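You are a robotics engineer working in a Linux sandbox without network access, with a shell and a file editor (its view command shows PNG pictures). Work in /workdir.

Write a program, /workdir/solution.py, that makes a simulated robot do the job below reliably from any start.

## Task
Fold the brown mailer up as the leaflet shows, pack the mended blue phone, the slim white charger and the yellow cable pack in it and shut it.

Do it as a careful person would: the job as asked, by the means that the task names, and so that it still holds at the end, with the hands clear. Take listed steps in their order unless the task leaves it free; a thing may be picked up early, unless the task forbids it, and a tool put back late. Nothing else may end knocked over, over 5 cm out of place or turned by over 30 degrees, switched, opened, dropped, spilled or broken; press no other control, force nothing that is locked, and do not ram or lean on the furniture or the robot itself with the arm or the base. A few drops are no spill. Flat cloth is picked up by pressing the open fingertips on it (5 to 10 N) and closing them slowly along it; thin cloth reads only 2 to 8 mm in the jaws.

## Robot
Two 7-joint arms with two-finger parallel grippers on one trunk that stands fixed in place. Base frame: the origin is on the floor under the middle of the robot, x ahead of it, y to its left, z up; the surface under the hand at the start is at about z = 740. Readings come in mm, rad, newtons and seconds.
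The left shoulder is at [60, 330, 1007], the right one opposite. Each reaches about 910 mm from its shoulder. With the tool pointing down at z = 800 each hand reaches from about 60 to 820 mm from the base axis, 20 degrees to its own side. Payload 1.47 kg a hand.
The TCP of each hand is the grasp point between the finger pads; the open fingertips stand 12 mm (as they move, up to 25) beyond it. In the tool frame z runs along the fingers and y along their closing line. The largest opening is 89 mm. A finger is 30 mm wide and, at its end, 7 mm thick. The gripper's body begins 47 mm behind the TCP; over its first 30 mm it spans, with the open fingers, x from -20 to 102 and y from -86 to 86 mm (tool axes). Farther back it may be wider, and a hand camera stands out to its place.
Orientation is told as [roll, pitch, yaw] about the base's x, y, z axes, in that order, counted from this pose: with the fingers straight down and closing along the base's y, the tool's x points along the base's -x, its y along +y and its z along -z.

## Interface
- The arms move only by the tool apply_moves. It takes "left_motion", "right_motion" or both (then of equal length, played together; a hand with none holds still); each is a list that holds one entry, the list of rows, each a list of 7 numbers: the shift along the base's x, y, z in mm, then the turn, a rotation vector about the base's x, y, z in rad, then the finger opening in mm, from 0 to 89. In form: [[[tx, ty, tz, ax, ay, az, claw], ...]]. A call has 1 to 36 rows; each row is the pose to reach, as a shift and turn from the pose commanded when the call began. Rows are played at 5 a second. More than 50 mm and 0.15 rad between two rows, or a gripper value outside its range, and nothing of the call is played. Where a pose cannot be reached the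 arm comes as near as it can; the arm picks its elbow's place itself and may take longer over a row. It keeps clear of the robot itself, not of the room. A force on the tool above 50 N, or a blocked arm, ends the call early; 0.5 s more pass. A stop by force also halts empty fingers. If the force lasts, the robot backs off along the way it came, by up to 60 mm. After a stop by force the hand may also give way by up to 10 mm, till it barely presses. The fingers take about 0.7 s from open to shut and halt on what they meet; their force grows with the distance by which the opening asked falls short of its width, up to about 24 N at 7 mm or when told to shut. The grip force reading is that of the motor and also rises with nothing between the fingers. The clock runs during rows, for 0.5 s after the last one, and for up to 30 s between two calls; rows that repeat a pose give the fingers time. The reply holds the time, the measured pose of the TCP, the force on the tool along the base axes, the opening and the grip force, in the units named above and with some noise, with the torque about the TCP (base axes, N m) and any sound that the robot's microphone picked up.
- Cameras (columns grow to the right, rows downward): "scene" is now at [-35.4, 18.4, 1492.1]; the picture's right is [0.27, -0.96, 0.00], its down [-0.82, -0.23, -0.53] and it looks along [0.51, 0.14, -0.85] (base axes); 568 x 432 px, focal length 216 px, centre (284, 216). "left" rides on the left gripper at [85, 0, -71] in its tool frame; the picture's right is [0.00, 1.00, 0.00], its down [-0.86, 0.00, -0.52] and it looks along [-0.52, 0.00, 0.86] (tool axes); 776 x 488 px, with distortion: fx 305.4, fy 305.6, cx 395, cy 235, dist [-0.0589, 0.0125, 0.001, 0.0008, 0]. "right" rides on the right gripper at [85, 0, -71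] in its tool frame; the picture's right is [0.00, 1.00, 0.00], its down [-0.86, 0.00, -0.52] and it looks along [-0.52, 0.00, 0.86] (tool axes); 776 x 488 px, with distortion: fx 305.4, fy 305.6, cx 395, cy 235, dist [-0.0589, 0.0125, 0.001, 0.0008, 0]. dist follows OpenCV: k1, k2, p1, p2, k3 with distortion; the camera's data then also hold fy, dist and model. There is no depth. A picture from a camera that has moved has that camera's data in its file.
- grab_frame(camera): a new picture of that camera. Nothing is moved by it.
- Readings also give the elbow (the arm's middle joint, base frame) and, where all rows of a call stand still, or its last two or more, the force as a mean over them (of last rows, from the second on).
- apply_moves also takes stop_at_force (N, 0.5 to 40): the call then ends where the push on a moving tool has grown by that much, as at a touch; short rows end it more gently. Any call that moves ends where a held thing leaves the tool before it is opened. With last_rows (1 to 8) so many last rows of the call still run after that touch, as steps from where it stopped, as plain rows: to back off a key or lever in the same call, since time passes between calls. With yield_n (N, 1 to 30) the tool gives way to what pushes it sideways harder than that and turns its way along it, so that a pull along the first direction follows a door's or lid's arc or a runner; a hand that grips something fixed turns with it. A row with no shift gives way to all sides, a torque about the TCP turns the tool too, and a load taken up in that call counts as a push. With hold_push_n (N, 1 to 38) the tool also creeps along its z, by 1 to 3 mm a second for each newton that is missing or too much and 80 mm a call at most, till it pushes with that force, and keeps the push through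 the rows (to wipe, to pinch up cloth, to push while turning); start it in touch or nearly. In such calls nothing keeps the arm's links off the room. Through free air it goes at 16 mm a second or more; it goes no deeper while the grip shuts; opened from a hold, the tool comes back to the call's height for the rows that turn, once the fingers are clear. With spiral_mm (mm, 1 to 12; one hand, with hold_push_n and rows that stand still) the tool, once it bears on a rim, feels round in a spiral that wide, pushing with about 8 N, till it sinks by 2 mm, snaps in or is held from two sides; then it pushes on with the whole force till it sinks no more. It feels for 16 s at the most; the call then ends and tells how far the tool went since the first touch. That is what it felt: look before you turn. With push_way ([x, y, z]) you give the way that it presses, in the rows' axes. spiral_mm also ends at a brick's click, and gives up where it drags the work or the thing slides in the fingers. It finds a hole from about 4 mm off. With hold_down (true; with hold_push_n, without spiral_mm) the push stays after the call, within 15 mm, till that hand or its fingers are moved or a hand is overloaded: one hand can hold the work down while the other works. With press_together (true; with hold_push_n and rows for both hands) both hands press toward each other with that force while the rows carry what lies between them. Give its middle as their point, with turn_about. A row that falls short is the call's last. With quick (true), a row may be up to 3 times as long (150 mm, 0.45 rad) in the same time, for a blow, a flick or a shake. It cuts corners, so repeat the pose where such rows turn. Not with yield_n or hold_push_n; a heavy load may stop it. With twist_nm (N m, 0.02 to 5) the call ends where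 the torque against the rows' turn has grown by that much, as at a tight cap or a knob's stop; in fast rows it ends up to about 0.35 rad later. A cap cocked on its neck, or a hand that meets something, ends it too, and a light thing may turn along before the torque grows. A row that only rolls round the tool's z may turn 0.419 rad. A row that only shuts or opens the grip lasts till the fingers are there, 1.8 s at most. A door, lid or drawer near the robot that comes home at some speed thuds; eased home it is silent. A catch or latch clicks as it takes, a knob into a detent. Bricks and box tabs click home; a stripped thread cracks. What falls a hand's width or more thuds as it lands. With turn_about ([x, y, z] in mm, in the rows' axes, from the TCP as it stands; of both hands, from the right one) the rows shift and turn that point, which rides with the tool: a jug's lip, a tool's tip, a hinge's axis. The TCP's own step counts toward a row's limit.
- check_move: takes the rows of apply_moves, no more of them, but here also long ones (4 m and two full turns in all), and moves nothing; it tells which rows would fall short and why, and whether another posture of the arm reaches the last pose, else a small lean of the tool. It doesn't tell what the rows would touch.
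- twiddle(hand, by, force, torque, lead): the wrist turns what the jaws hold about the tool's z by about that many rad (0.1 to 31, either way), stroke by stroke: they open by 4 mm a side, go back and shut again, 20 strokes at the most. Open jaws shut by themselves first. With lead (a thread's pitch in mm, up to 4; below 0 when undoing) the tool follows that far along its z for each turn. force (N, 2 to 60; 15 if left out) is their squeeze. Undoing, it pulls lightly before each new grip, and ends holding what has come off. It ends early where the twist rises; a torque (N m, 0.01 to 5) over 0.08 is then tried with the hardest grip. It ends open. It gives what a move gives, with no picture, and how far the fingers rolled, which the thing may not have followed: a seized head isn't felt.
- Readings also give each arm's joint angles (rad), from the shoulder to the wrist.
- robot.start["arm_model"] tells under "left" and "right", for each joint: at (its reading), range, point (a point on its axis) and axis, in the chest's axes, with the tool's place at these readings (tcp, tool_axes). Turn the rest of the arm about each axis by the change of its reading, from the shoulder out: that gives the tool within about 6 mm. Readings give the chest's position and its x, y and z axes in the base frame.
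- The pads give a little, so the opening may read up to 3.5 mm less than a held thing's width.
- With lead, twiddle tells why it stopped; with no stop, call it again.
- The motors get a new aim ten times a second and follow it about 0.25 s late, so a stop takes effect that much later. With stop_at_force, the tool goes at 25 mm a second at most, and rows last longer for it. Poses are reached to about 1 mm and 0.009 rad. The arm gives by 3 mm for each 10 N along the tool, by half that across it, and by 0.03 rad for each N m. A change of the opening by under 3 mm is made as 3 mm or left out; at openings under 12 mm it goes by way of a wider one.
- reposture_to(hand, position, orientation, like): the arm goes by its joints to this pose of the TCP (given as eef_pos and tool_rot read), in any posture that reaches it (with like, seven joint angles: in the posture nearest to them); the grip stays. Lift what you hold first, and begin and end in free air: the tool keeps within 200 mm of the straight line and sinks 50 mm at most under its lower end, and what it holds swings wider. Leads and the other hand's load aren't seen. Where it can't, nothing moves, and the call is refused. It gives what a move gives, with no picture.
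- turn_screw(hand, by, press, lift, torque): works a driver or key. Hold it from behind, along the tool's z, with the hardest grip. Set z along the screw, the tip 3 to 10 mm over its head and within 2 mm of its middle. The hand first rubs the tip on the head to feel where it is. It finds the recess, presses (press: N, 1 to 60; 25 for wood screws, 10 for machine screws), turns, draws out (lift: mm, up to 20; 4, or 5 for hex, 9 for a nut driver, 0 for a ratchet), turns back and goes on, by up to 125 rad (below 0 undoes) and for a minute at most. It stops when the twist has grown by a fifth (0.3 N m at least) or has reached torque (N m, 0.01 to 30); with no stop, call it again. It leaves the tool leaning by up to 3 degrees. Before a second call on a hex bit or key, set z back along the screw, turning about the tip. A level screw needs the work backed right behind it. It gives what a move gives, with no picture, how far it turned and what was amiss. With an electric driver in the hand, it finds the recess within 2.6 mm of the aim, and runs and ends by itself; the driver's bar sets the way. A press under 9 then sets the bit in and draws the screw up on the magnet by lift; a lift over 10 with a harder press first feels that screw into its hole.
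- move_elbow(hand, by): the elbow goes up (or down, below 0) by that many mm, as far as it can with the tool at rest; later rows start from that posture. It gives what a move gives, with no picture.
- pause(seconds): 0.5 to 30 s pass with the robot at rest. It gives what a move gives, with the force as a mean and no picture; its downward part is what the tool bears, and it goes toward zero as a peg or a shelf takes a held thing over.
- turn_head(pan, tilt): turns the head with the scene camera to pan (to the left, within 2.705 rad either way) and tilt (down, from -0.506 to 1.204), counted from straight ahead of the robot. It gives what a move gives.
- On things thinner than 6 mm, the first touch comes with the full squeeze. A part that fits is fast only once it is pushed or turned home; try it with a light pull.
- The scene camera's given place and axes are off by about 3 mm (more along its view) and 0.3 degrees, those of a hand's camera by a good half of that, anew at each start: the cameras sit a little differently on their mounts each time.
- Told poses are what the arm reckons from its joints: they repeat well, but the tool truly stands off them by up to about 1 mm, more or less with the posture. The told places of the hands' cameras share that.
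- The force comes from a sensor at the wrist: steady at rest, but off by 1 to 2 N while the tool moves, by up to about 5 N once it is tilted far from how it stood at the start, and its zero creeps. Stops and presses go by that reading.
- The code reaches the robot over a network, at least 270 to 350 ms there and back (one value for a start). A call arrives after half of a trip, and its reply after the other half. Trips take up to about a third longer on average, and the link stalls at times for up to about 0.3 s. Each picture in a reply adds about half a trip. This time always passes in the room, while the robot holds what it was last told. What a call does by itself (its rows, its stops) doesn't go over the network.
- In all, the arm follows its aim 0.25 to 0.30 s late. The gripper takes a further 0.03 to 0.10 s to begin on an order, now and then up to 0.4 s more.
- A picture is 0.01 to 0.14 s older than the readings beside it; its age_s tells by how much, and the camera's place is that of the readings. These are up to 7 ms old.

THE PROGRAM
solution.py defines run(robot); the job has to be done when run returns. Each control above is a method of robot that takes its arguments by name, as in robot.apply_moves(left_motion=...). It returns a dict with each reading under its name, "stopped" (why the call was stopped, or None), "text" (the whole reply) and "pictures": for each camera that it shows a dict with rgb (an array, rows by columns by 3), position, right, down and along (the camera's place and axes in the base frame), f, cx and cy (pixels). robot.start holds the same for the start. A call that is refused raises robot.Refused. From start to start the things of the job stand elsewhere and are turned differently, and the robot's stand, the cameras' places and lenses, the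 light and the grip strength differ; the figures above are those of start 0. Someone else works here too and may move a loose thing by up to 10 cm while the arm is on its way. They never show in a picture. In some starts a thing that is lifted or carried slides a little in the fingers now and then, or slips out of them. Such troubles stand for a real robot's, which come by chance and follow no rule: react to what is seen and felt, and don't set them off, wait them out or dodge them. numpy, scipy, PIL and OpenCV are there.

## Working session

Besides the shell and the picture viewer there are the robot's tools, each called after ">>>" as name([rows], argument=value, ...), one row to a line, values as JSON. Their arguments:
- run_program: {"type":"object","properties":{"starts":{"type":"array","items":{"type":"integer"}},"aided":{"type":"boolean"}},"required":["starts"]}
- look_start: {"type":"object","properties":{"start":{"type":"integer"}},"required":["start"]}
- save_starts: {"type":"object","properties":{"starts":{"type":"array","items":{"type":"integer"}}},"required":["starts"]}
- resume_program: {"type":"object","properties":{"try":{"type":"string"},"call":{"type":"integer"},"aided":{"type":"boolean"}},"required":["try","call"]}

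Start 0 reads:
t: 0.0
left_eef_pos: [480.2, 253.6, 987.9]
left_tool_rot: [0.0, 0.0, 0.0]
left_contact_force: [0.0, 0.0, 0.0]
left_ft_torque: [0.0, 0.0, 0.0]
left_finger_gap: 88.7
left_grasp_force: 0.0
left_joint angles: [1.314, -0.318, -1.028, 2.138, -0.293, 1.189, -2.719]
left_elbow: [87.0, 404.9, 1294.2]
right_eef_pos: [458.9, -61.3, 985.2]
right_tool_rot: [0.0, 0.0, 0.0]
right_contact_force: [0.0, 0.0, 0.0]
right_ft_torque: [0.0, 0.0, 0.0]
right_finger_gap: 88.7
right_grasp_force: 0.0
right_joint angles: [0.496, 0.026, 0.098, 1.958, -0.002, 1.157, -2.546]
right_elbow: [109.9, -296.8, 1298.8]
chest position: [-0.1, -0.2, 1006.8]
chest axes: [[1.0, 0.0004, 0.0], [-0.0004, 1.0, 0.0], [0.0, 0.0, 1.0]]
head pan, tilt: [0.269, 1.009]
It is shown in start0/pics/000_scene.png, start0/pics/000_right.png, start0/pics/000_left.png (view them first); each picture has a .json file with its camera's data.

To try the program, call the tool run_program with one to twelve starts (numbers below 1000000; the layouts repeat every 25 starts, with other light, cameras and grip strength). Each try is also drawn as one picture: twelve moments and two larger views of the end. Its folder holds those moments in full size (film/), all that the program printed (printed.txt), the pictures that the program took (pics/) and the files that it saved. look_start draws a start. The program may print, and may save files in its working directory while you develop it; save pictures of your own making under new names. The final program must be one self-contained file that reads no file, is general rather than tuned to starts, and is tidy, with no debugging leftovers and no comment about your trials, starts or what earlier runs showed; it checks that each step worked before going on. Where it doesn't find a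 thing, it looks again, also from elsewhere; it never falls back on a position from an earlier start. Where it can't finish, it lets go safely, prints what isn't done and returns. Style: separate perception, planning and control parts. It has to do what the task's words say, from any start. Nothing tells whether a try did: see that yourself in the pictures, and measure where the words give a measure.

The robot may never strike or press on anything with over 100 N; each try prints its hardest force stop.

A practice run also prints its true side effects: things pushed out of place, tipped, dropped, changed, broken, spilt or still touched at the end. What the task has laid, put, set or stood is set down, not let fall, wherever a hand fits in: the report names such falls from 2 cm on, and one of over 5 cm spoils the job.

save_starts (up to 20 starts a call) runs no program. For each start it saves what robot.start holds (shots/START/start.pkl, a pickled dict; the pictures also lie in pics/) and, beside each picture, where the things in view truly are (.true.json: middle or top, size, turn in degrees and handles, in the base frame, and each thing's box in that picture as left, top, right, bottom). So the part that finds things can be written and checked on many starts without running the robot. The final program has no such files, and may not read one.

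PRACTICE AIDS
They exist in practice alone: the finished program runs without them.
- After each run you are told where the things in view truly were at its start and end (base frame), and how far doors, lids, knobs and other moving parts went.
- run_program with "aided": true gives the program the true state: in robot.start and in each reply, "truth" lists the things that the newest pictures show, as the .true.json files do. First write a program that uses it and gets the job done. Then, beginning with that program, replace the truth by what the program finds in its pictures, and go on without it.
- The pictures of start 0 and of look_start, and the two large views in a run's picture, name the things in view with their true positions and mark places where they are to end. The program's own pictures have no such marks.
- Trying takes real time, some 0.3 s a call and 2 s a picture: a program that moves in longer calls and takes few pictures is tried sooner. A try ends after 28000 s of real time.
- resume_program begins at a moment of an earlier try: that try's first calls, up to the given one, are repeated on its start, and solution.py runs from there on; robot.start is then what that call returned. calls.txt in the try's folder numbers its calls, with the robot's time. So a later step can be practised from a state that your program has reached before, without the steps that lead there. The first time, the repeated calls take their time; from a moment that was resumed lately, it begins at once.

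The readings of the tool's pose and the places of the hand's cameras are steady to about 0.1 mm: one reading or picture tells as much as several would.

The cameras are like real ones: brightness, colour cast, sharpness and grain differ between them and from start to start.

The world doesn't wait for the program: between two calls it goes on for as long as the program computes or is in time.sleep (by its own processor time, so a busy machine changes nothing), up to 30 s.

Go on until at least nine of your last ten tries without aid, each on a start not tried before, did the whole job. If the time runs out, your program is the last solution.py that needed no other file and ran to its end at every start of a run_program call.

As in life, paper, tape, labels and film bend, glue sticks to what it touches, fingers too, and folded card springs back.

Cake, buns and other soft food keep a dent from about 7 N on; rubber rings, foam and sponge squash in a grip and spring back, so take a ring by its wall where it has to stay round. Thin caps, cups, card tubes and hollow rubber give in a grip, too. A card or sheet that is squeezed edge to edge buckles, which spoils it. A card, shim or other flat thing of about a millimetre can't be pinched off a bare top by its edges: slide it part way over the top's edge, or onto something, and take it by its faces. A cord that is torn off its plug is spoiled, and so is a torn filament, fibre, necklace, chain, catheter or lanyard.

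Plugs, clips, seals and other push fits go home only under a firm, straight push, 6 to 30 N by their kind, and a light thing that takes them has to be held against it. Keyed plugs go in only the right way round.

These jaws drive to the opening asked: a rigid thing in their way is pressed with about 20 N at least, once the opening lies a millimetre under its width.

```bash
cd /workdir; ls -laR . | head -50; cat start0/pics/*.json; nproc; free -g; python3 -c "import cv2, scipy, numpy; print(cv2.__version__, scipy.__version__, numpy.__version__)"
```

```text
.:
total 16
drwxr-xr-x  4 agent agent 4096 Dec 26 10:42 .
drwxr-xr-x 22 root  root  4096 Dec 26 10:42 ..
drwxr-xr-x  2 agent agent 4096 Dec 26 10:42 pics
drwxr-xr-x  3 agent agent 4096 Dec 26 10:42 start0

./pics:
total 8
drwxr-xr-x 2 agent agent 4096 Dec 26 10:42 .
drwxr-xr-x 4 agent agent 4096 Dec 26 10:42 ..

./start0:
total 12
drwxr-xr-x 3 agent agent 4096 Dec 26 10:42 .
drwxr-xr-x 4 agent agent 4096 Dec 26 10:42 ..
drwxr-xr-x 2 agent agent 4096 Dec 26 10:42 pics

./start0/pics:
total 1236
drwxr-xr-x 2 agent agent   4096 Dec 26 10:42 .
drwxr-xr-x 3 agent agent   4096 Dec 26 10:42 ..
-rw-r--r-- 1 agent agent    272 Jan  1  1970 000_left.json
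-rw-r--r-- 1 agent agent 445744 Jan  1  1970 000_left.png
-rw-r--r-- 1 agent agent    267 Jan  1  1970 000_right.json
-rw-r--r-- 1 agent agent 432823 Jan  1  1970 000_right.png
-rw-r--r-- 1 agent agent    195 Jan  1  1970 000_scene.json
-rw-r--r-- 1 agent agent 361646 Jan  1  1970 000_scene.png
{"position": [395.2, 253.2, 1058.8], "right": [0.0005, 1.0, -0.0003], "down": [0.8558, -0.0003, 0.5173], "along": [0.5173, -0.0005, -0.8558], "f": 305.4, "cx": 395.0, "cy": 235.0, "fy": 305.6, "dist": [-0.0589, 0.0125, 0.001, 0.0008, 0], "model": "radial", "age_s": 0.095}{"position": [373.9, -61.7, 1056.0], "right": [0.0006, 1.0, -0.0], "down": [0.8556, -0.0005, 0.5177], "along": [0.5177, -0.0003, -0.8556], "f": 305.4, "cx": 395.0, "cy": 235.0, "fy": 305.6, "dist": [-0.0589, 0.0125, 0.001, 0.0008, 0], "model": "radial", "age_s": 0.1}{"position": [-35.4, 18.4, 1492.1], "right": [0.2664, -0.9639, 0.0], "down": [-0.8158, -0.2255, -0.5326], "along": [0.5134, 0.1419, -0.8464], "f": 215.9, "cx": 284.0, "cy": 216.0, "age_s": 0.123}2
               total        used        free      shared  buff/cache   available
Mem:               3           0           3           0           0           3
Swap:              0           0           0
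4.12.0 1.16.1 2.3.5
```

View /workdir/start0/pics/000_scene.png

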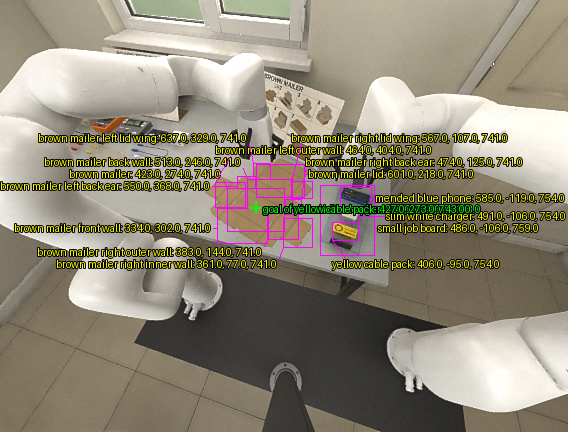

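View /workdir/start0/pics/000_right.png

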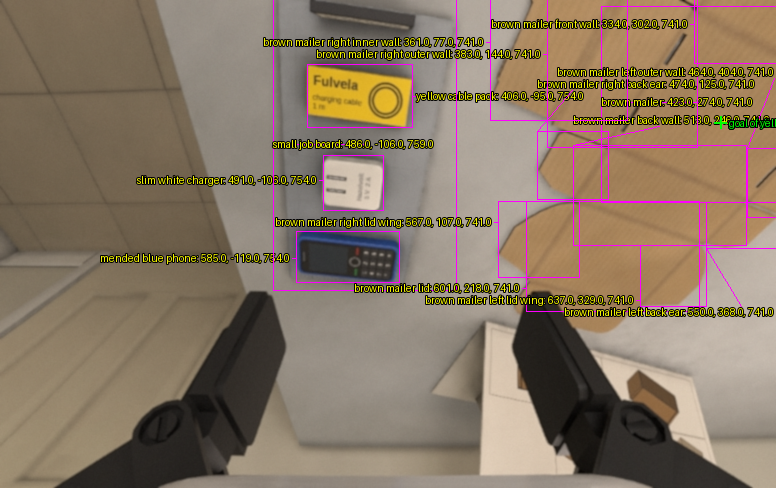

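View /workdir/start0/pics/000_left.png

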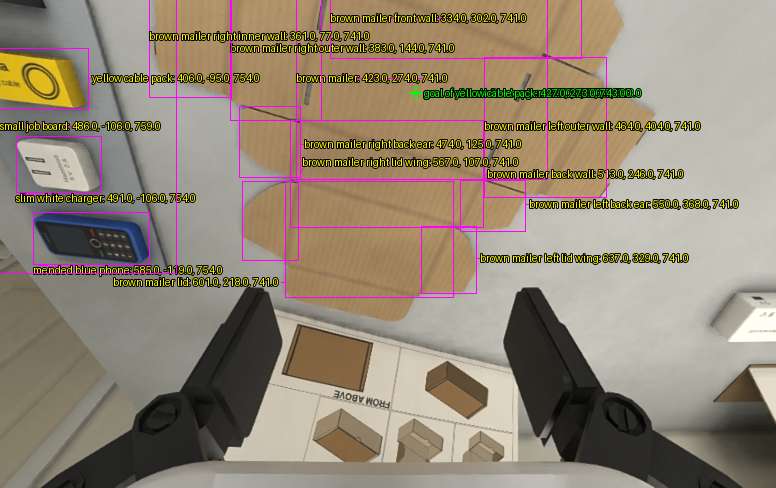

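>>> save_starts(starts=[0,1,2,3,4,5,6,7,8,9,10,11,12,13,14,15,16,17,18,19])

```text
shots/0: start.pkl, pics/000_scene.true.json, pics/000_right.true.json, pics/000_left.true.json
shots/1: start.pkl, pics/000_scene.true.json, pics/000_right.true.json, pics/000_left.true.json
shots/2: start.pkl, pics/000_scene.true.json, pics/000_right.true.json, pics/000_left.true.json
shots/3: start.pkl, pics/000_scene.true.json, pics/000_right.true.json, pics/000_left.true.json
shots/4: start.pkl, pics/000_scene.true.json, pics/000_right.true.json, pics/000_left.true.json
shots/5: start.pkl, pics/000_scene.true.json, pics/000_right.true.json, pics/000_left.true.json
shots/6: start.pkl, pics/000_scene.true.json, pics/000_right.true.json, pics/000_left.true.json
shots/7: start.pkl, pics/000_scene.true.json, pics/000_right.true.json, pics/000_left.true.json
shots/8: start.pkl, pics/000_scene.true.json, pics/000_right.true.json, pics/000_left.true.json
shots/9: start.pkl, pics/000_scene.true.json, pics/000_right.true.json, pics/000_left.true.json
shots/10: start.pkl, pics/000_scene.true.json, pics/000_right.true.json, pics/000_left.true.json
shots/11: start.pkl, pics/000_scene.true.json, pics/000_right.true.json, pics/000_left.true.json
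shots/12: start.pkl, pics/000_scene.true.json, pics/000_right.true.json, pics/000_left.true.json
shots/13: start.pkl, pics/000_scene.true.json, pics/000_right.true.json, pics/000_left.true.json
shots/14: start.pkl, pics/000_scene.true.json, pics/000_right.true.json, pics/000_left.true.json
shots/15: start.pkl, pics/000_scene.true.json, pics/000_right.true.json, pics/000_left.true.json
shots/16: start.pkl, pics/000_scene.true.json, pics/000_right.true.json, pics/000_left.true.json
shots/17: start.pkl, pics/000_scene.true.json, pics/000_right.true.json, pics/000_left.true.json
shots/18: start.pkl, pics/000_scene.true.json, pics/000_right.true.json, pics/000_left.true.json
shots/19: start.pkl, pics/000_scene.true.json, pics/000_right.true.json, pics/000_left.true.json
```

```bash
cd /workdir; ls -R shots | head -40; cat shots/0/pics/*scene*.true.json
```

```text
shots:
0
1
10
11
12
13
14
15
16
17
18
19
2
3
4
5
6
7
8
9

shots/0:
pics
start.pkl

shots/0/pics:
000_left.json
000_left.png
000_left.true.json
000_right.json
000_right.png
000_right.true.json
000_scene.json
000_scene.png
000_scene.true.json

shots/1:
pics
start.pkl
{"time_s": 0.0, "things": [{"name": "brown mailer", "centre": [423.0, 274.0, 741.0], "size": [206.0, 123.0, 3.0], "yaw": -108.0, "tilt": 0, "foot_top_z": [740.0, 743.0], "box": [227, 188, 284, 231]}, {"name": "mended blue phone", "centre": [585.0, -119.0, 754.0], "size": [54.0, 120.0, 16.0], "yaw": 172.0, "tilt": 0, "foot_top_z": [746.0, 762.0], "box": [340, 187, 371, 206]}, {"name": "brown mailer inside", "top": [427.0, 273.0, 743.0], "size": [162.0, 96.0], "yaw": -108.0}, {"name": "slim white charger", "centre": [491.0, -106.0, 754.0], "size": [50.0, 60.0, 17.0], "yaw": 172.0, "tilt": 0, "foot_top_z": [746.0, 763.0], "box": [341, 206, 359, 222]}, {"name":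 "yellow cable pack", "centre": [406.0, -95.0, 754.0], "size": [90.0, 40.0, 16.0], "yaw": 82.0, "tilt": 0, "foot_top_z": [746.0, 762.0], "box": [332, 222, 358, 240]}, {"name": "small job board", "centre": [486.0, -106.0, 759.0], "size": [150.0, 300.0, 38.0], "yaw": 82.0, "tilt": 0, "foot_top_z": [740.0, 778.0], "box": [320, 185, 374, 255]}, {"name": "brown mailer back wall", "centre": [513.0, 246.0, 741.0], "moves": "turns", "axis": [-0.3, -0.95, 0.0], "pivot": [482.0, 256.0, 741.0], "now": -0.0, "shut_open": [90.0, 0.0], "box": [247, 179, 292, 208]}, {"name": "brown mailer lid", "centre": [601.0, 218.0, 741.0], "moves": "turns", "axis": [-0.3, -0.95, 0.0], "pivot": [544.0, 236.0, 741.0], "now": -0.0, "shut_open": [90.0, 0.0], "box": [256, 164, 304, 197]}, {"name": "brown mailer right back ear", "centre": [474.0, 125.0, 741.0], "handles": [[463.0, 105.0, 741.0]], "moves": "turns", "axis": [-0.95, 0.3, 0.0], "pivot": [484.0, 150.0, 741.0], "now": 0.0, "shut_open": [90.0, 0.0], "box": [285, 199, 301, 214]}, {"name": "brown mailer left back ear", "centre": [550.0, 368.0, 741.0], "handles": [[553.0, 390.0, 741.0]], "moves": "turns", "axis": [0.95, -0.3, 0.0], "pivot": [544.0, 341.0, 741.0], "now": 0.0, "shut_open": [90.0, 0.0], "box": [237, 176, 255, 188]}, {"name": "brown mailer right outer wall", "centre": [383.0, 144.0, 741.0], "moves": "turns", "axis": [-0.95, 0.3, 0.0], "pivot": [392.0, 176.0, 741.0], "now": 0.0, "shut_open": [90.0, 0.0], "box": [268, 209, 298, 239]}, {"name": "brown mailer left outer wall", "centre": [464.0, 404.0, 741.0], "moves": "turns", "axis": [0.95, -0.3, 0.0], "pivot": [455.0, 373.0, 741.0], "now": 0.0, "shut_open": [90.0, 0.0], "box": [215, 182, 245, 207]}, {"name": "brown mailer front wall", "centre": [334.0, 302.0, 741.0], "moves": "turns", "axis":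 [0.3, 0.95, 0.0], "pivot": [365.0, 293.0, 741.0], "now": 0.0, "shut_open": [90.0, 0.0], "box": [217, 208, 267, 243]}, {"name": "brown mailer right inner wall", "centre": [361.0, 77.0, 741.0], "handles": [[354.0, 53.0, 741.0]], "moves": "turns", "axis": [-0.95, 0.3, 0.0], "pivot": [371.0, 107.0, 741.0], "now": 0.0, "shut_open": [90.0, 0.0], "box": [283, 218, 312, 247]}, {"name": "brown mailer right lid wing", "centre": [567.0, 107.0, 741.0], "handles": [[572.0, 81.0, 741.0]], "moves": "turns", "axis": [-0.95, 0.3, 0.0], "pivot": [572.0, 131.0, 741.0], "now": 0.0, "shut_open": [90.0, 0.0], "box": [291, 181, 312, 198]}, {"name": "brown mailer left lid wing", "centre": [637.0, 329.0, 741.0], "handles": [[656.0, 348.0, 741.0]], "moves": "turns", "axis": [0.95, -0.3, 0.0], "pivot": [627.0, 306.0, 741.0], "now": 0.0, "shut_open": [90.0, 0.0], "box": [253, 163, 270, 179]}]}
```

>>> save_starts(starts=[20,21,22,23,24,25,26,27,28,29,30,31,32,33,34,35,36,37,38,39])

```text
shots/20: start.pkl, pics/000_scene.true.json, pics/000_right.true.json, pics/000_left.true.json
shots/21: start.pkl, pics/000_scene.true.json, pics/000_right.true.json, pics/000_left.true.json
shots/22: start.pkl, pics/000_scene.true.json, pics/000_right.true.json, pics/000_left.true.json
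shots/23: start.pkl, pics/000_scene.true.json, pics/000_right.true.json, pics/000_left.true.json
shots/24: start.pkl, pics/000_scene.true.json, pics/000_right.true.json, pics/000_left.true.json
shots/25: start.pkl, pics/000_scene.true.json, pics/000_right.true.json, pics/000_left.true.json
shots/26: start.pkl, pics/000_scene.true.json, pics/000_right.true.json, pics/000_left.true.json
shots/27: start.pkl, pics/000_scene.true.json, pics/000_right.true.json, pics/000_left.true.json
shots/28: start.pkl, pics/000_scene.true.json, pics/000_right.true.json, pics/000_left.true.json
shots/29: start.pkl, pics/000_scene.true.json, pics/000_right.true.json, pics/000_left.true.json
shots/30: start.pkl, pics/000_scene.true.json, pics/000_right.true.json, pics/000_left.true.json
shots/31: start.pkl, pics/000_scene.true.json, pics/000_right.true.json, pics/000_left.true.json
shots/32: start.pkl, pics/000_scene.true.json, pics/000_right.true.json, pics/000_left.true.json
shots/33: start.pkl, pics/000_scene.true.json, pics/000_right.true.json, pics/000_left.true.json
shots/34: start.pkl, pics/000_scene.true.json, pics/000_right.true.json, pics/000_left.true.json
shots/35: start.pkl, pics/000_scene.true.json, pics/000_right.true.json, pics/000_left.true.json
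shots/36: start.pkl, pics/000_scene.true.json, pics/000_right.true.json, pics/000_left.true.json
shots/37: start.pkl, pics/000_scene.true.json, pics/000_right.true.json, pics/000_left.true.json
shots/38: start.pkl, pics/000_scene.true.json, pics/000_right.true.json, pics/000_left.true.json
shots/39: start.pkl, pics/000_scene.true.json, pics/000_right.true.json, pics/000_left.true.json
```

```bash
cd /workdir; cat > /tmp/a.py <<'E'
import json,pickle,numpy as np
for s in range(27):
    th={}
    for c in ('scene','left','right'):
        for t in json.load(open(f'shots/{s}/pics/000_{c}.true.json'))['things']: th[t['name']]=t
    st=pickle.load(open(f'shots/{s}/start.pkl','rb'))
    print(s, [ (k[:12],th[k].get('centre'),th[k].get('size'),th[k].get('yaw')) for k in ('brown mailer','mended blue phone','slim white charger','yellow cable pack','small job board') if k in th])
    if s<3: print(list(th.keys()))
print(st.keys())
for k,v in st.items():
    if k!='pictures': print(k,v)
E
python3 /tmp/a.py
python3 - <<'E'
from PIL import Image
W=Image.new('RGB',(568*3,432*3))
for i in range(9):
    W.paste(Image.open(f'/workdir/shots/{i}/pics/000_scene.png'),((i%3)*568,(i//3)*432))
W.save('/tmp/m.png')
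E
```

```text
0 [('brown mailer', [423.0, 274.0, 741.0], [206.0, 123.0, 3.0], -108.0), ('mended blue ', [585.0, -119.0, 754.0], [54.0, 120.0, 16.0], 172.0), ('slim white c', [491.0, -106.0, 754.0], [50.0, 60.0, 17.0], 172.0), ('yellow cable', [406.0, -95.0, 754.0], [90.0, 40.0, 16.0], 82.0), ('small job bo', [486.0, -106.0, 759.0], [150.0, 300.0, 38.0], 82.0)]
['brown mailer', 'mended blue phone', 'brown mailer inside', 'slim white charger', 'yellow cable pack', 'small job board', 'brown mailer back wall', 'brown mailer lid', 'brown mailer right back ear', 'brown mailer left back ear', 'brown mailer right outer wall', 'brown mailer left outer wall', 'brown mailer front wall', 'brown mailer right inner wall', 'brown mailer right lid wing', 'brown mailer left lid wing']
1 [('brown mailer', [411.0, 195.0, 741.0], [206.0, 123.0, 3.0], -125.0), ('mended blue ', [483.0, -187.0, 754.0], [54.0, 120.0, 16.0], 172.0), ('slim white c', [389.0, -175.0, 754.0], [50.0, 60.0, 17.0], 172.0), ('yellow cable', [304.0, -163.0, 754.0], [90.0, 40.0, 16.0], 82.0), ('small job bo', [384.0, -174.0, 759.0], [150.0, 300.0, 38.0], 82.0)]
['brown mailer', 'mended blue phone', 'brown mailer inside', 'slim white charger', 'yellow cable pack', 'brown mailer front wall', 'brown mailer back wall', 'brown mailer left outer wall', 'brown mailer left front ear', 'brown mailer right outer wall', 'brown mailer left back ear', 'small job board', 'brown mailer left wall top', 'brown mailer right front ear', 'brown mailer right back ear', 'brown mailer right wall top']
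2 [('brown mailer', [437.0, 198.0, 741.0], [206.0, 123.0, 3.0], -86.0), ('mended blue ', [424.0, -132.0, 754.0], [54.0, 120.0, 16.0], -5.0), ('slim white c', [519.0, -140.0, 754.0], [50.0, 60.0, 17.0], -5.0), ('yellow cable', [603.0, -147.0, 754.0], [90.0, 40.0, 16.0], -95.0)]
['brown mailer', 'mended blue phone', 'brown mailer inside', 'slim white charger', 'yellow cable pack', 'brown mailer front wall', 'brown mailer back wall', 'brown mailer left outer wall', 'brown mailer right outer wall', 'brown mailer left front ear', 'brown mailer right front ear', 'brown mailer left back ear', 'brown mailer right back ear', 'brown mailer left wall top', 'brown mailer right wall top', 'brown mailer lid']
3 [('brown mailer', [433.0, 170.0, 741.0], [206.0, 123.0, 3.0], -75.0), ('mended blue ', [412.0, -147.0, 754.0], [54.0, 120.0, 16.0], -5.0), ('slim white c', [506.0, -156.0, 754.0], [50.0, 60.0, 17.0], -5.0), ('yellow cable', [591.0, -163.0, 754.0], [90.0, 40.0, 16.0], -95.0), ('small job bo', [511.0, -156.0, 759.0], [150.0, 300.0, 38.0], -95.0)]
4 [('brown mailer', [588.0, 164.0, 741.0], [206.0, 123.0, 3.0], -65.0), ('mended blue ', [445.0, -210.0, 754.0], [54.0, 120.0, 16.0], 0.0), ('slim white c', [540.0, -210.0, 754.0], [50.0, 60.0, 17.0], 0.0), ('yellow cable', [625.0, -210.0, 754.0], [90.0, 40.0, 16.0], -90.0), ('small job bo', [545.0, -210.0, 759.0], [150.0, 300.0, 38.0], -90.0)]
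5 [('brown mailer', [466.0, 295.0, 741.0], [206.0, 123.0, 3.0], -116.0), ('mended blue ', [395.0, -60.0, 754.0], [54.0, 120.0, 16.0], 0.0), ('slim white c', [490.0, -60.0, 754.0], [50.0, 60.0, 17.0], 0.0), ('yellow cable', [575.0, -60.0, 754.0], [90.0, 40.0, 16.0], -90.0), ('small job bo', [495.0, -60.0, 759.0], [150.0, 300.0, 38.0], -90.0)]
6 [('brown mailer', [475.0, 199.0, 741.0], [206.0, 123.0, 3.0], -99.0), ('mended blue ', [485.0, -162.0, 754.0], [54.0, 120.0, 16.0], -15.0), ('slim white c', [576.0, -187.0, 754.0], [50.0, 60.0, 17.0], -15.0), ('yellow cable', [658.0, -210.0, 754.0], [90.0, 40.0, 16.0], -105.0)]
7 [('brown mailer', [461.0, 63.0, 741.0], [206.0, 123.0, 3.0], -107.0), ('mended blue ', [395.0, -260.0, 754.0], [54.0, 120.0, 16.0], 0.0), ('slim white c', [490.0, -260.0, 754.0], [50.0, 60.0, 17.0], 0.0), ('yellow cable', [575.0, -260.0, 754.0], [90.0, 40.0, 16.0], -90.0), ('small job bo', [495.0, -260.0, 759.0], [150.0, 300.0, 38.0], -90.0)]
8 [('brown mailer', [364.0, 95.0, 741.0], [206.0, 123.0, 3.0], -71.0), ('mended blue ', [663.0, -287.0, 754.0], [54.0, 120.0, 16.0], -172.0), ('slim white c', [569.0, -301.0, 754.0], [50.0, 60.0, 17.0], -172.0), ('yellow cable', [485.0, -313.0, 754.0], [90.0, 40.0, 16.0], 98.0), ('small job bo', [564.0, -301.0, 759.0], [150.0, 300.0, 38.0], 98.0)]
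9 [('brown mailer', [477.0, 114.0, 741.0], [206.0, 123.0, 3.0], -106.0), ('mended blue ', [345.0, -210.0, 754.0], [54.0, 120.0, 16.0], 0.0), ('slim white c', [440.0, -210.0, 754.0], [50.0, 60.0, 17.0], 0.0), ('yellow cable', [525.0, -210.0, 754.0], [90.0, 40.0, 16.0], -90.0), ('small job bo', [445.0, -210.0, 759.0], [150.0, 300.0, 38.0], -90.0)]
10 [('brown mailer', [452.0, 147.0, 741.0], [206.0, 123.0, 3.0], -64.0), ('mended blue ', [468.0, -208.0, 754.0], [54.0, 120.0, 16.0], -14.0), ('slim white c', [559.0, -231.0, 754.0], [50.0, 60.0, 17.0], -14.0), ('yellow cable', [642.0, -253.0, 754.0], [90.0, 40.0, 16.0], -104.0)]
11 [('brown mailer', [403.0, 263.0, 741.0], [206.0, 123.0, 3.0], -85.0), ('mended blue ', [346.0, -79.0, 754.0], [54.0, 120.0, 16.0], 11.0), ('slim white c', [439.0, -62.0, 754.0], [50.0, 60.0, 17.0], 11.0), ('yellow cable', [523.0, -46.0, 754.0], [90.0, 40.0, 16.0], -79.0), ('small job bo', [444.0, -61.0, 759.0], [150.0, 300.0, 38.0], -79.0)]
12 [('brown mailer', [358.0, 142.0, 741.0], [206.0, 123.0, 3.0], -96.0), ('mended blue ', [342.0, -197.0, 754.0], [54.0, 120.0, 16.0], -2.0), ('slim white c', [437.0, -201.0, 754.0], [50.0, 60.0, 17.0], -2.0), ('yellow cable', [522.0, -204.0, 754.0], [90.0, 40.0, 16.0], -92.0), ('small job bo', [442.0, -201.0, 759.0], [150.0, 300.0, 38.0], -92.0)]
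13 [('brown mailer', [380.0, 162.0, 741.0], [206.0, 123.0, 3.0], -122.0), ('mended blue ', [502.0, -233.0, 754.0], [54.0, 120.0, 16.0], 173.0), ('slim white c', [408.0, -221.0, 754.0], [50.0, 60.0, 17.0], 173.0), ('yellow cable', [323.0, -210.0, 754.0], [90.0, 40.0, 16.0], 83.0), ('small job bo', [403.0, -220.0, 759.0], [150.0, 300.0, 38.0], 83.0)]
14 [('brown mailer', [375.0, 297.0, 741.0], [206.0, 123.0, 3.0], -125.0), ('mended blue ', [327.0, -118.0, 754.0], [54.0, 120.0, 16.0], 12.0), ('slim white c', [420.0, -98.0, 754.0], [50.0, 60.0, 17.0], 12.0), ('yellow cable', [503.0, -79.0, 754.0], [90.0, 40.0, 16.0], -78.0), ('small job bo', [425.0, -96.0, 759.0], [150.0, 300.0, 38.0], -78.0)]
15 [('brown mailer', [374.0, 223.0, 741.0], [206.0, 123.0, 3.0], -84.0), ('mended blue ', [599.0, -138.0, 754.0], [54.0, 120.0, 16.0], 170.0), ('slim white c', [506.0, -122.0, 754.0], [50.0, 60.0, 17.0], 170.0), ('yellow cable', [422.0, -107.0, 754.0], [90.0, 40.0, 16.0], 80.0), ('small job bo', [501.0, -121.0, 759.0], [150.0, 300.0, 38.0], 80.0)]
16 [('brown mailer', [477.0, 239.0, 741.0], [206.0, 123.0, 3.0], -115.0), ('mended blue ', [651.0, -155.0, 754.0], [54.0, 120.0, 16.0], -176.0), ('slim white c', [556.0, -160.0, 754.0], [50.0, 60.0, 17.0], -176.0), ('yellow cable', [471.0, -166.0, 754.0], [90.0, 40.0, 16.0], 94.0), ('small job bo', [551.0, -161.0, 759.0], [150.0, 300.0, 38.0], 94.0)]
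17 [('brown mailer', [459.0, 187.0, 741.0], [206.0, 123.0, 3.0], -69.0), ('mended blue ', [720.0, -127.0, 754.0], [54.0, 120.0, 16.0], -150.0), ('slim white c', [637.0, -174.0, 754.0], [50.0, 60.0, 17.0], -150.0), ('yellow cable', [563.0, -216.0, 754.0], [90.0, 40.0, 16.0], 120.0), ('small job bo', [633.0, -176.0, 759.0], [150.0, 300.0, 38.0], 120.0)]
18 [('brown mailer', [415.0, 277.0, 741.0], [206.0, 123.0, 3.0], -103.0), ('mended blue ', [381.0, -130.0, 754.0], [54.0, 120.0, 16.0], -5.0), ('slim white c', [475.0, -139.0, 754.0], [50.0, 60.0, 17.0], -5.0), ('yellow cable', [560.0, -147.0, 754.0], [90.0, 40.0, 16.0], -95.0), ('small job bo', [480.0, -139.0, 759.0], [150.0, 300.0, 38.0], -95.0)]
19 [('brown mailer', [421.0, 146.0, 741.0], [206.0, 123.0, 3.0], -115.0), ('mended blue ', [580.0, -199.0, 754.0], [54.0, 120.0, 16.0], 178.0), ('slim white c', [485.0, -196.0, 754.0], [50.0, 60.0, 17.0], 178.0), ('yellow cable', [400.0, -192.0, 754.0], [90.0, 40.0, 16.0], 88.0), ('small job bo', [480.0, -196.0, 759.0], [150.0, 300.0, 38.0], 88.0)]
20 [('brown mailer', [403.0, 200.0, 741.0], [206.0, 123.0, 3.0], -103.0), ('mended blue ', [295.0, -160.0, 754.0], [54.0, 120.0, 16.0], 0.0), ('slim white c', [390.0, -160.0, 754.0], [50.0, 60.0, 17.0], 0.0), ('yellow cable', [475.0, -160.0, 754.0], [90.0, 40.0, 16.0], -90.0), ('small job bo', [395.0, -160.0, 759.0], [150.0, 300.0, 38.0], -90.0)]
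21 [('brown mailer', [343.0, 337.0, 741.0], [206.0, 123.0, 3.0], -115.0), ('mended blue ', [295.0, -60.0, 754.0], [54.0, 120.0, 16.0], 0.0), ('slim white c', [390.0, -60.0, 754.0], [50.0, 60.0, 17.0], 0.0), ('yellow cable', [475.0, -60.0, 754.0], [90.0, 40.0, 16.0], -90.0), ('small job bo', [395.0, -60.0, 759.0], [150.0, 300.0, 38.0], -90.0)]
22 [('brown mailer', [388.0, 185.0, 741.0], [206.0, 123.0, 3.0], -91.0), ('mended blue ', [295.0, -210.0, 754.0], [54.0, 120.0, 16.0], 0.0), ('slim white c', [390.0, -210.0, 754.0], [50.0, 60.0, 17.0], 0.0), ('yellow cable', [475.0, -210.0, 754.0], [90.0, 40.0, 16.0], -90.0), ('small job bo', [395.0, -210.0, 759.0], [150.0, 300.0, 38.0], -90.0)]
23 [('brown mailer', [518.0, 274.0, 741.0], [206.0, 123.0, 3.0], -76.0), ('mended blue ', [651.0, -119.0, 754.0], [54.0, 120.0, 16.0], 174.0), ('slim white c', [557.0, -109.0, 754.0], [50.0, 60.0, 17.0], 174.0), ('yellow cable', [472.0, -99.0, 754.0], [90.0, 40.0, 16.0], 84.0), ('small job bo', [552.0, -108.0, 759.0], [150.0, 300.0, 38.0], 84.0)]
24 [('brown mailer', [374.0, 274.0, 741.0], [206.0, 123.0, 3.0], -79.0), ('mended blue ', [345.0, -60.0, 754.0], [54.0, 120.0, 16.0], 0.0), ('slim white c', [440.0, -60.0, 754.0], [50.0, 60.0, 17.0], 0.0), ('yellow cable', [525.0, -60.0, 754.0], [90.0, 40.0, 16.0], -90.0), ('small job bo', [445.0, -60.0, 759.0], [150.0, 300.0, 38.0], -90.0)]
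25 [('brown mailer', [423.0, 274.0, 741.0], [206.0, 123.0, 3.0], -108.0), ('mended blue ', [585.0, -119.0, 754.0], [54.0, 120.0, 16.0], 172.0), ('slim white c', [491.0, -106.0, 754.0], [50.0, 60.0, 17.0], 172.0), ('yellow cable', [406.0, -95.0, 754.0], [90.0, 40.0, 16.0], 82.0), ('small job bo', [486.0, -106.0, 759.0], [150.0, 300.0, 38.0], 82.0)]
26 [('brown mailer', [411.0, 195.0, 741.0], [206.0, 123.0, 3.0], -125.0), ('mended blue ', [483.0, -187.0, 754.0], [54.0, 120.0, 16.0], 172.0), ('slim white c', [389.0, -175.0, 754.0], [50.0, 60.0, 17.0], 172.0), ('yellow cable', [304.0, -163.0, 754.0], [90.0, 40.0, 16.0], 82.0), ('small job bo', [384.0, -174.0, 759.0], [150.0, 300.0, 38.0], 82.0)]
dict_keys(['stopped', 'text', 't', 'left_eef_pos', 'left_tool_rot', 'left_contact_force', 'left_ft_torque', 'left_finger_gap', 'left_grasp_force', 'left_joint angles', 'left_elbow', 'right_eef_pos', 'right_tool_rot', 'right_contact_force', 'right_ft_torque', 'right_finger_gap', 'right_grasp_force', 'right_joint angles', 'right_elbow', 'chest position', 'chest axes', 'head pan, tilt', 'pictures', 'arm_model'])
stopped None
text t: 0.0
left_eef_pos: [436.3, 152.7, 1012.7]
left_tool_rot: [0.0, 0.0, -0.002]
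left_contact_force: [0.0, 0.0, 0.0]
left_ft_torque: [0.0, 0.0, 0.0]
left_finger_gap: 88.8
left_grasp_force: 0.1
left_joint angles: [0.695, -0.211, -0.232, 2.126, -0.051, 1.222, -2.66]
left_elbow: [58.9, 347.2, 1304.0]
right_eef_pos: [431.4, -167.3, 1041.9]
right_tool_rot: [0.0, 0.0, 0.002]
right_contact_force: [0.0, 0.0, 0.0]
right_ft_torque: [0.0, 0.0, 0.0]
right_finger_gap: 88.8
right_grasp_force: 0.1
right_joint angles: [1.442, -0.417, -0.86, 2.075, -0.319, 1.358, -2.447]
right_elbow: [87.9, -421.8, 1288.7]
chest position: [0.0, 0.1, 1007.1]
chest axes: [[1.0, 0.0004, 0.0], [-0.0004, 1.0, 0.0], [0.0, 0.0, 1.0]]
head pan, tilt: [0.049, 1.04]
t 0.0
left_eef_pos [436.3, 152.7, 1012.7]
left_tool_rot [0.0, 0.0, -0.002]
left_contact_force [0.0, 0.0, 0.0]
left_ft_torque [0.0, 0.0, 0.0]
left_finger_gap 88.8
left_grasp_force 0.1
left_joint angles [0.695, -0.211, -0.232, 2.126, -0.051, 1.222, -2.66]
left_elbow [58.9, 347.2, 1304.0]
right_eef_pos [431.4, -167.3, 1041.9]
right_tool_rot [0.0, 0.0, 0.002]
right_contact_force [0.0, 0.0, 0.0]
right_ft_torque [0.0, 0.0, 0.0]
right_finger_gap 88.8
right_grasp_force 0.1
right_joint angles [1.442, -0.417, -0.86, 2.075, -0.319, 1.358, -2.447]
right_elbow [87.9, -421.8, 1288.7]
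chest position [0.0, 0.1, 1007.1]
chest axes [[1.0, 0.0004, 0.0], [-0.0004, 1.0, 0.0], [0.0, 0.0, 1.0]]
head pan, tilt [0.049, 1.04]
arm_model {'left': {'at': [0.69377, -0.21066, -0.2323, 2.12616, -0.05079, 1.22173, -2.65936], 'range': [[-3.05433, 3.05433], [-2.02458, 2.05949], [-3.05433, 3.05433], [-0.05236, 3.15905], [-3.05433, 3.05433], [-1.65806, 3.10669], [-3.05433, 3.05433]], 'point': [[60.0, 330.0, 0.0], [60.0, 330.0, 0.0], [12.9, 369.2, 286.5], [59.0, 346.5, 297.2], [369.2, 188.0, 252.5], [369.2, 188.0, 252.5], [436.3, 152.6, 155.5]], 'axis': [[0.0, 0.0, -1.0], [0.6395, 0.7688, 0.0], [0.1608, -0.1337, -0.9779], [0.4492, 0.8921, -0.0482], [-0.8315, 0.4372, 0.3427], [0.4652, 0.8852, -0.0005], [0.0009, 0.0001, 1.0]], 'slides': [False, False, False, False, False, False, False], 'tcp': [436.2, 152.6, 5.7], 'tool_axes': [[-1.0, 0.0016, 0.0009], [0.0016, 1.0, -0.0001], [-0.0009, -0.0001, -1.0]]}, 'right': {'at': [1.44147, -0.41644, -0.8608, 2.07467, -0.31922, 1.35874, -2.44765], 'range': [[-3.05433, 3.05433], [-2.02458, 2.05949], [-3.05433, 3.05433], [-0.05236, 3.15905], [-3.05433, 3.05433], [-1.65806, 3.10669], [-3.05433, 3.05433]], 'point': [[60.0, -330.0, 0.0], [60.0, -330.0, 0.0], [44.7, -447.5, 268.0], [88.2, -421.6, 281.8], [372.9, -216.1, 281.6], [372.9, -216.1, 281.6], [431.3, -167.4, 184.6]], 'axis': [[0.0, 0.0, 1.0], [-0.9917, 0.1289, 0.0], [-0.0521, -0.4011, 0.9146], [-0.557, 0.7718, 0.3067], [0.751, 0.6257, -0.2107], [-0.6401, 0.7683, 0.0], [-0.0001, -0.0001, -1.0]], 'slides': [False, False, False, False, False, False, False], 'tcp': [431.3, -167.4, 34.8], 'tool_axes': [[-1.0, -0.0006, 0.0001], [-0.0006, 1.0, -0.0001], [-0.0001, -0.0001, -1.0]]}}
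```

View /tmp/m.png

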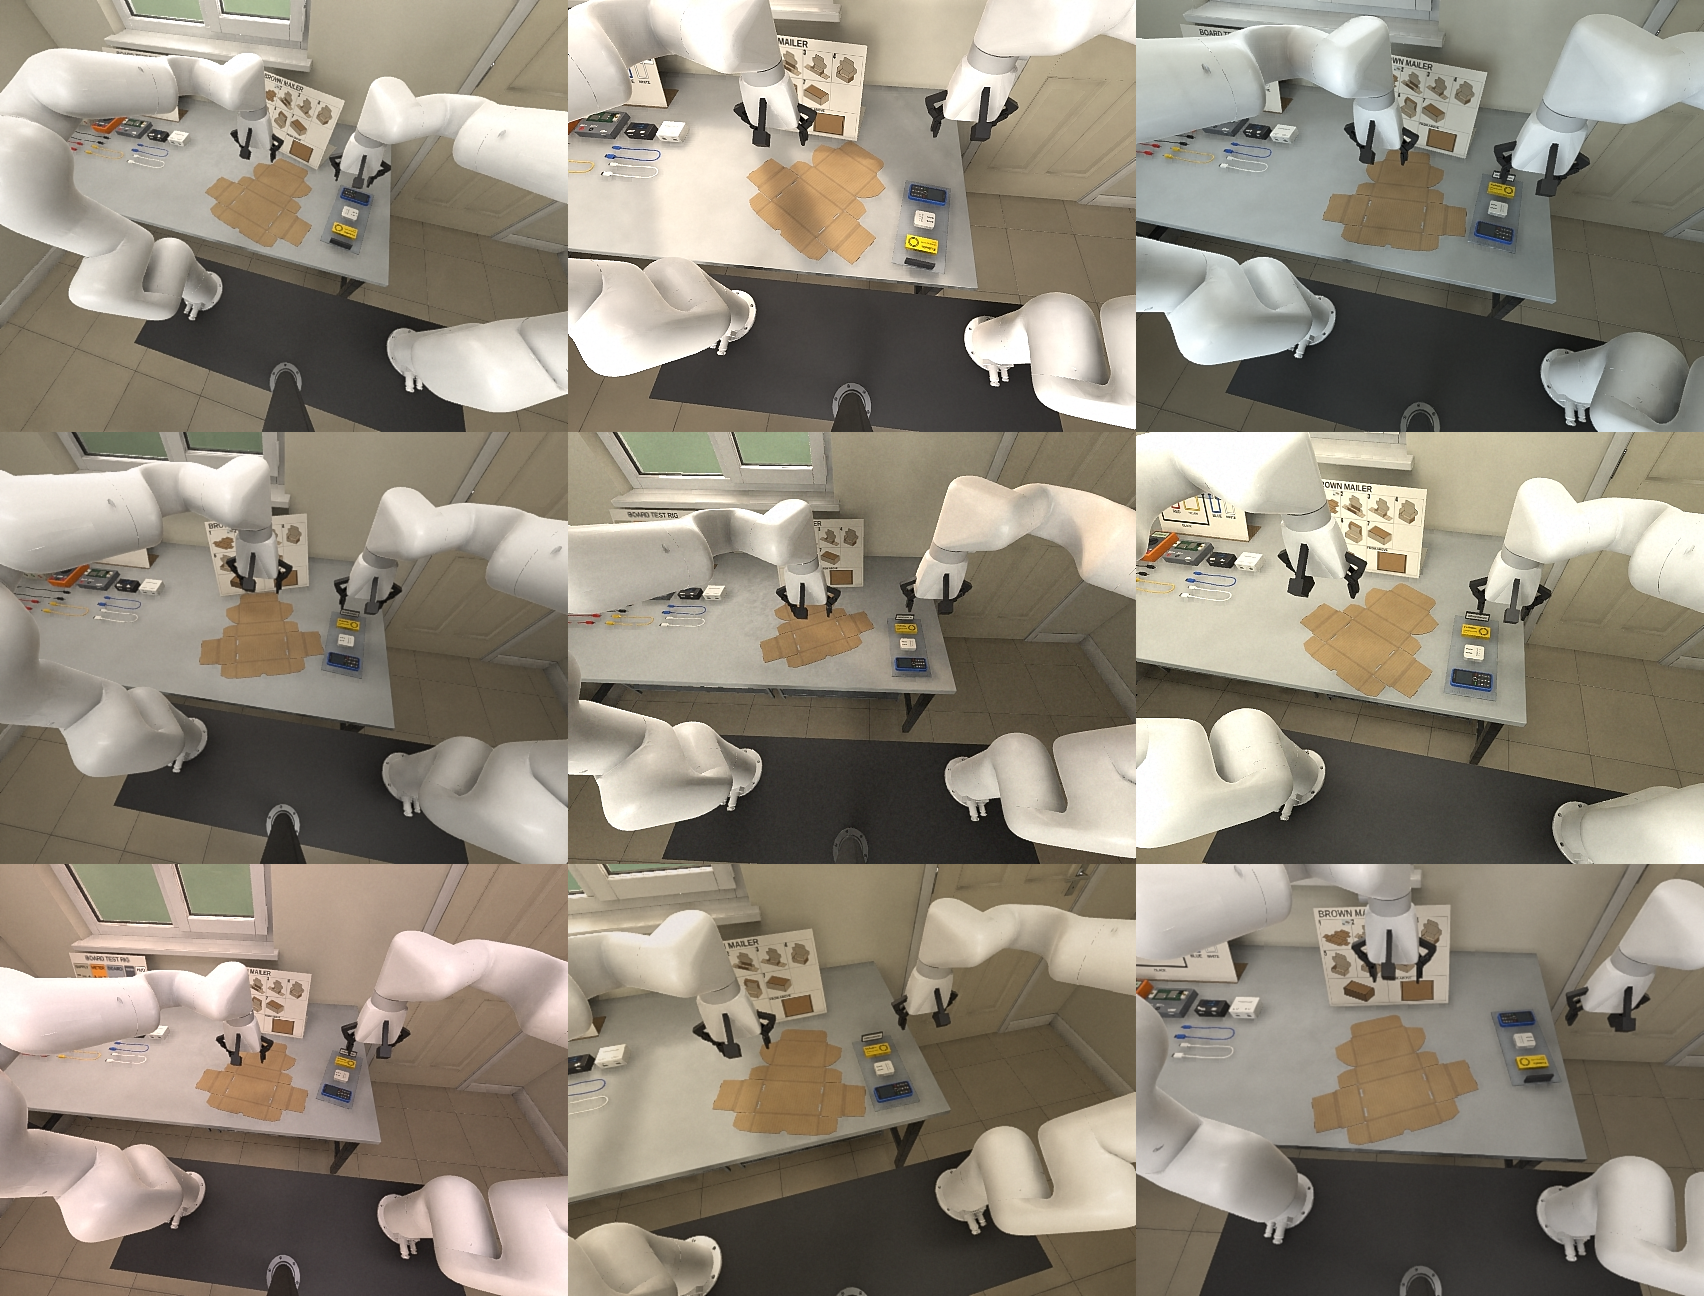

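```bash
mkdir -p /workdir/dev; cd /workdir; cat > dev/base.py <<'E'
import numpy as np, cv2, math, time
from scipy.spatial.transform import Rotation as Rot
R0=np.diag([-1.0,1.0,-1.0])
def rpy2R(rpy): return Rot.from_euler('xyz',rpy).as_matrix()@R0
def R2rpy(R): return Rot.from_matrix(R@R0.T).as_euler('xyz')
class Bot:
    def __init__(s,robot):
        s.r=robot; s.last=robot.start
        s.p={h:np.array(robot.start[h+'_eef_pos'],float) for h in('left','right')}
        s.R={h:rpy2R(robot.start[h+'_tool_rot']) for h in('left','right')}
        s.g={h:robot.start[h+'_finger_gap'] for h in('left','right')}
    def sync(s,h):
        s.p[h]=np.array(s.last[h+'_eef_pos'],float); s.R[h]=rpy2R(s.last[h+'_tool_rot'])
    def go(s,h,p=None,R=None,g=None,step=45,astep=0.14,**kw):
        p=s.p[h] if p is None else np.array(p,float); R=s.R[h] if R is None else R; g=s.g[h] if g is None else g
        rv=Rot.from_matrix(R@s.R[h].T).as_rotvec(); d=p-s.p[h]
        n=max(1,int(np.ceil(max(np.linalg.norm(d)/step,np.linalg.norm(rv)/astep))))
        assert n<=36
        rows=[[*(d*(i+1)/n),*(rv*(i+1)/n),min(g,89)] for i in range(n)]
        s.last=s.r.apply_moves(**{h+'_motion':[[[float(v) for v in r] for r in rows]]},**kw)
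        s.p[h]=p;s.R[h]=R;s.g[h]=g
        if s.last['stopped']: s.sync(h)
        return s.last
E
cat dev/base.py > solution.py; cat >> solution.py <<'E'
def run(robot):
    b=Bot(robot)
    r=b.go('right',[400,-300,1050]); print(r['text']); print(r['pictures'].keys())
    for p,rpy in [([520,160,1000],[0,-0.5,0]),([600,160,1000],[0,-0.7,0]),([640,220,990],[0,-0.8,0]),([640,100,990],[0,-0.8,0]),([640,160,920],[0,-0.8,0]),([500,270,1000],[0,0.5,0]),([430,270,900],[0,0.5,0]),([560,230,900],[0,0.5,0]),([400,130,880],[0,0.5,0])]:
        r=b.go('left',p,rpy2R(rpy)); print(r['text'])
        r=robot.grab_frame(camera='left'); print(r['text'])
    r=b.go('left',[480,270,1000],rpy2R([0,0,0]),0); print(r['text'])
    r=robot.grab_frame(camera='left');r=robot.grab_frame(camera='scene')
E
```

```text
(no output)
```

>>> run_program(starts=[0], aided=true)

```text
start 0: the program ran to its end; ended at 28 s after 22 calls; force stops 0; side effects: none; picture: runs/003_start0/film.png
truly, at the start (base frame, mm): brown mailer middle [423.0, 274.0, 741.0], turned -108.0 degrees; mended blue phone middle [585.0, -119.0, 754.0], turned 172.0 degrees; brown mailer inside top [427.0, 273.0, 743.0], turned -108.0 degrees; slim white charger middle [491.0, -106.0, 754.0], turned 172.0 degrees; yellow cable pack middle [406.0, -95.0, 754.0], turned 82.0 degrees; small job board middle [486.0, -106.0, 759.0], turned 82.0 degrees; brown mailer back wall middle [513.0, 246.0, 741.0], turned to -0.0 degrees (shut 90.0, open 0.0); brown mailer lid middle [601.0, 218.0, 741.0], turned to -0.0 degrees (shut 90.0, open 0.0); brown mailer right back ear middle [474.0, 125.0, 741.0], turned to 0.0 degrees (shut 90.0, open 0.0); brown mailer left back ear middle [550.0, 368.0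, 741.0], turned to 0.0 degrees (shut 90.0, open 0.0); brown mailer right outer wall middle [383.0, 144.0, 741.0], turned to 0.0 degrees (shut 90.0, open 0.0); brown mailer left outer wall middle [464.0, 404.0, 741.0], turned to 0.0 degrees (shut 90.0, open 0.0); brown mailer front wall middle [334.0, 302.0, 741.0], turned to 0.0 degrees (shut 90.0, open 0.0); brown mailer right inner wall middle [361.0, 77.0, 741.0], turned to 0.0 degrees (shut 90.0, open 0.0); brown mailer right lid wing middle [567.0, 107.0, 741.0], turned to 0.0 degrees (shut 90.0, open 0.0); brown mailer left lid wing middle [637.0, 329.0, 741.0], turned to 0.0 degrees (shut 90.0, open 0.0)
truly, at the end (base frame, mm): brown mailer middle [423.0, 274.0, 741.0], turned -108.0 degrees; mended blue phone middle [585.0, -119.0, 754.0], turned 172.0 degrees; brown mailer inside top [427.0, 273.0, 743.0], turned -108.0 degrees; slim white charger middle [491.0, -106.0, 754.0], turned 172.0 degrees; yellow cable pack middle [406.0, -95.0, 754.0], turned 82.0 degrees; brown mailer back wall middle [513.0, 246.0, 741.0], turned to -0.0 degrees (shut 90.0, open 0.0); brown mailer left back ear middle [550.0, 368.0, 741.0], turned to 0.0 degrees (shut 90.0, open 0.0); brown mailer lid middle [601.0, 218.0, 741.0], turned to -0.0 degrees (shut 90.0, open 0.0); brown mailer left outer wall middle [464.0, 404.0, 741.0], turned to 0.0 degrees (shut 90.0, open 0.0); brown mailer right back ear middle [474.0, 125.0, 741.0], turned to 0.0 degrees (shut 90.0, open 0.0); brown mailer front wall middle [334.0, 302.0, 741.0], turned to 0.0 degrees (shut 90.0, open 0.0); brown mailer right outer wall middle [383.0, 144.0, 741.0], turned to 0.0 degrees (shut 90.0, open 0.0); brown mailer left lid wing middle [637.0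, 329.0, 741.0], turned to 0.0 degrees (shut 90.0, open 0.0); brown mailer left wall top middle [475.0, 438.0, 741.0], turned to 0.0 degrees (shut 90.0, open 0.0); brown mailer right lid wing middle [567.0, 107.0, 741.0], turned to 0.0 degrees (shut 90.0, open 0.0); brown mailer left front ear middle [373.0, 424.0, 741.0], turned to -0.0 degrees (shut 90.0, open 0.0)
truly, parts that move: brown mailer back wall turns from 90 (shut) to 0 (open) degrees: -0 at the start, -0 to -0 on the way, -0 at the end; brown mailer lid turns from 90 (shut) to 0 (open) degrees: -0 at the start, -0 to -0 on the way, -0 at the end; brown mailer right back ear turns from 90 (shut) to 0 (open) degrees: 0 at the start, 0 to 0 on the way, 0 at the end; brown mailer left back ear turns from 90 (shut) to 0 (open) degrees: 0 at the start, 0 to 0 on the way, 0 at the end; brown mailer right outer wall turns from 90 (shut) to 0 (open) degrees: 0 at the start, 0 to 0 on the way, 0 at the end; brown mailer left outer wall turns from 90 (shut) to 0 (open) degrees: 0 at the start, 0 to 0 on the way, 0 at the end; brown mailer front wall turns from 90 (shut) to 0 (open) degrees: 0 at the start, 0 to 0 on the way, 0 at the end; brown mailer right inner wall turns from 90 (shut) to 0 (open) degrees: 0 at the start, 0 to 0 on the way, 0 at the end
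0, 0.0, 0.0], [0.0, 1.0, 0.0], [0.0, 0.0, 1.0]]
head pan, tilt: [0.269, 1.009]
taken
t: 21.1
left_eef_pos: [560.1, 229.5, 901.3]
left_tool_rot: [-0.002, 0.499, -0.003]
left_contact_force: [-1.0, 0.0, 0.0]
left_ft_torque: [0.01, -0.16, -0.01]
left_finger_gap: 88.7
left_grasp_force: 0.1
left_joint angles: [0.19, 0.625, -0.044, 1.342, 0.098, 1.67, -3.011]
left_elbow: [270.1, 292.1, 1213.8]
right_eef_pos: [399.8, -300.0, 1050.2]
right_tool_rot: [0.0, 0.0, 0.0]
right_contact_force: [0.0, 0.1, 0.2]
right_ft_torque: [-0.01, 0.0, 0.0]
right_finger_gap: 88.7
right_grasp_force: 0.0
right_joint angles: [0.309, -0.48, -0.176, 2.25, -0.082, 1.367, -2.972]
right_elbow: [-21.9, -365.9, 1291.2]
left joints allow a turn about the tool's z of: [0.175, -6.283]
chest position: [-0.1, -0.2, 1006.8]
chest axes: [[1.0, 0.0, 0.0], [0.0, 1.0, 0.0], [0.0, 0.0, 1.0]]
head pan, tilt: [0.269, 1.009]
taken
t: 24.2
left_eef_pos: [400.7, 129.9, 879.4]
left_tool_rot: [-0.002, 0.501, -0.003]
left_contact_force: [-0.9, -0.2, 0.4]
left_ft_torque: [0.02, -0.16, -0.01]
left_finger_gap: 88.7
left_grasp_force: 0.1
left_joint angles: [0.339, 0.223, 0.082, 2.016, 0.185, 1.37, -2.8]
left_elbow: [168.1, 286.9, 1280.9]
right_eef_pos: [399.8, -300.0, 1050.2]
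right_tool_rot: [0.0, 0.0, 0.0]
right_contact_force: [-0.2, 0.2, 0.0]
right_ft_torque: [-0.03, -0.03, 0.01]
right_finger_gap: 88.7
right_grasp_force: 0.0
right_joint angles: [0.309, -0.48, -0.176, 2.25, -0.082, 1.365, -2.972]
right_elbow: [-21.9, -365.9, 1291.2]
left joints allow a turn about the tool's z of: [0.175, -5.934]
chest position: [-0.1, -0.2, 1006.8]
chest axes: [[1.0, 0.0, 0.0], [0.0, 1.0, 0.0], [0.0, 0.0, 1.0]]
head pan, tilt: [0.269, 1.009]
taken
t: 26.6
left_eef_pos: [480.7, 269.7, 999.7]
left_tool_rot: [-0.006, 0.004, 0.001]
left_contact_force: [-0.2, 0.2, 0.2]
left_ft_torque: [-0.03, -0.05, 0.0]
left_finger_gap: 0.0
left_grasp_force: 15.7
left_joint angles: [0.199, -0.166, -0.056, 2.124, -0.003, 1.187, -2.995]
left_elbow: [64.1, 332.0, 1304.9]
right_eef_pos: [399.9, -300.0, 1050.1]
right_tool_rot: [0.0, 0.0, 0.0]
right_contact_force: [-0.1, 0.0, -0.2]
right_ft_torque: [-0.01, -0.01, 0.0]
right_finger_gap: 88.7
right_grasp_force: 0.2
right_joint angles: [0.309, -0.48, -0.176, 2.25, -0.082, 1.367, -2.972]
right_elbow: [-21.9, -365.9, 1291.2]
left joints allow a turn about the tool's z of: [0.0, -6.109]
chest position: [-0.1, -0.2, 1006.8]
chest axes: [[1.0, 0.0, 0.0], [0.0, 1.0, 0.0], [0.0, 0.0, 1.0]]
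head pan, tilt: [0.269, 1.009]
```

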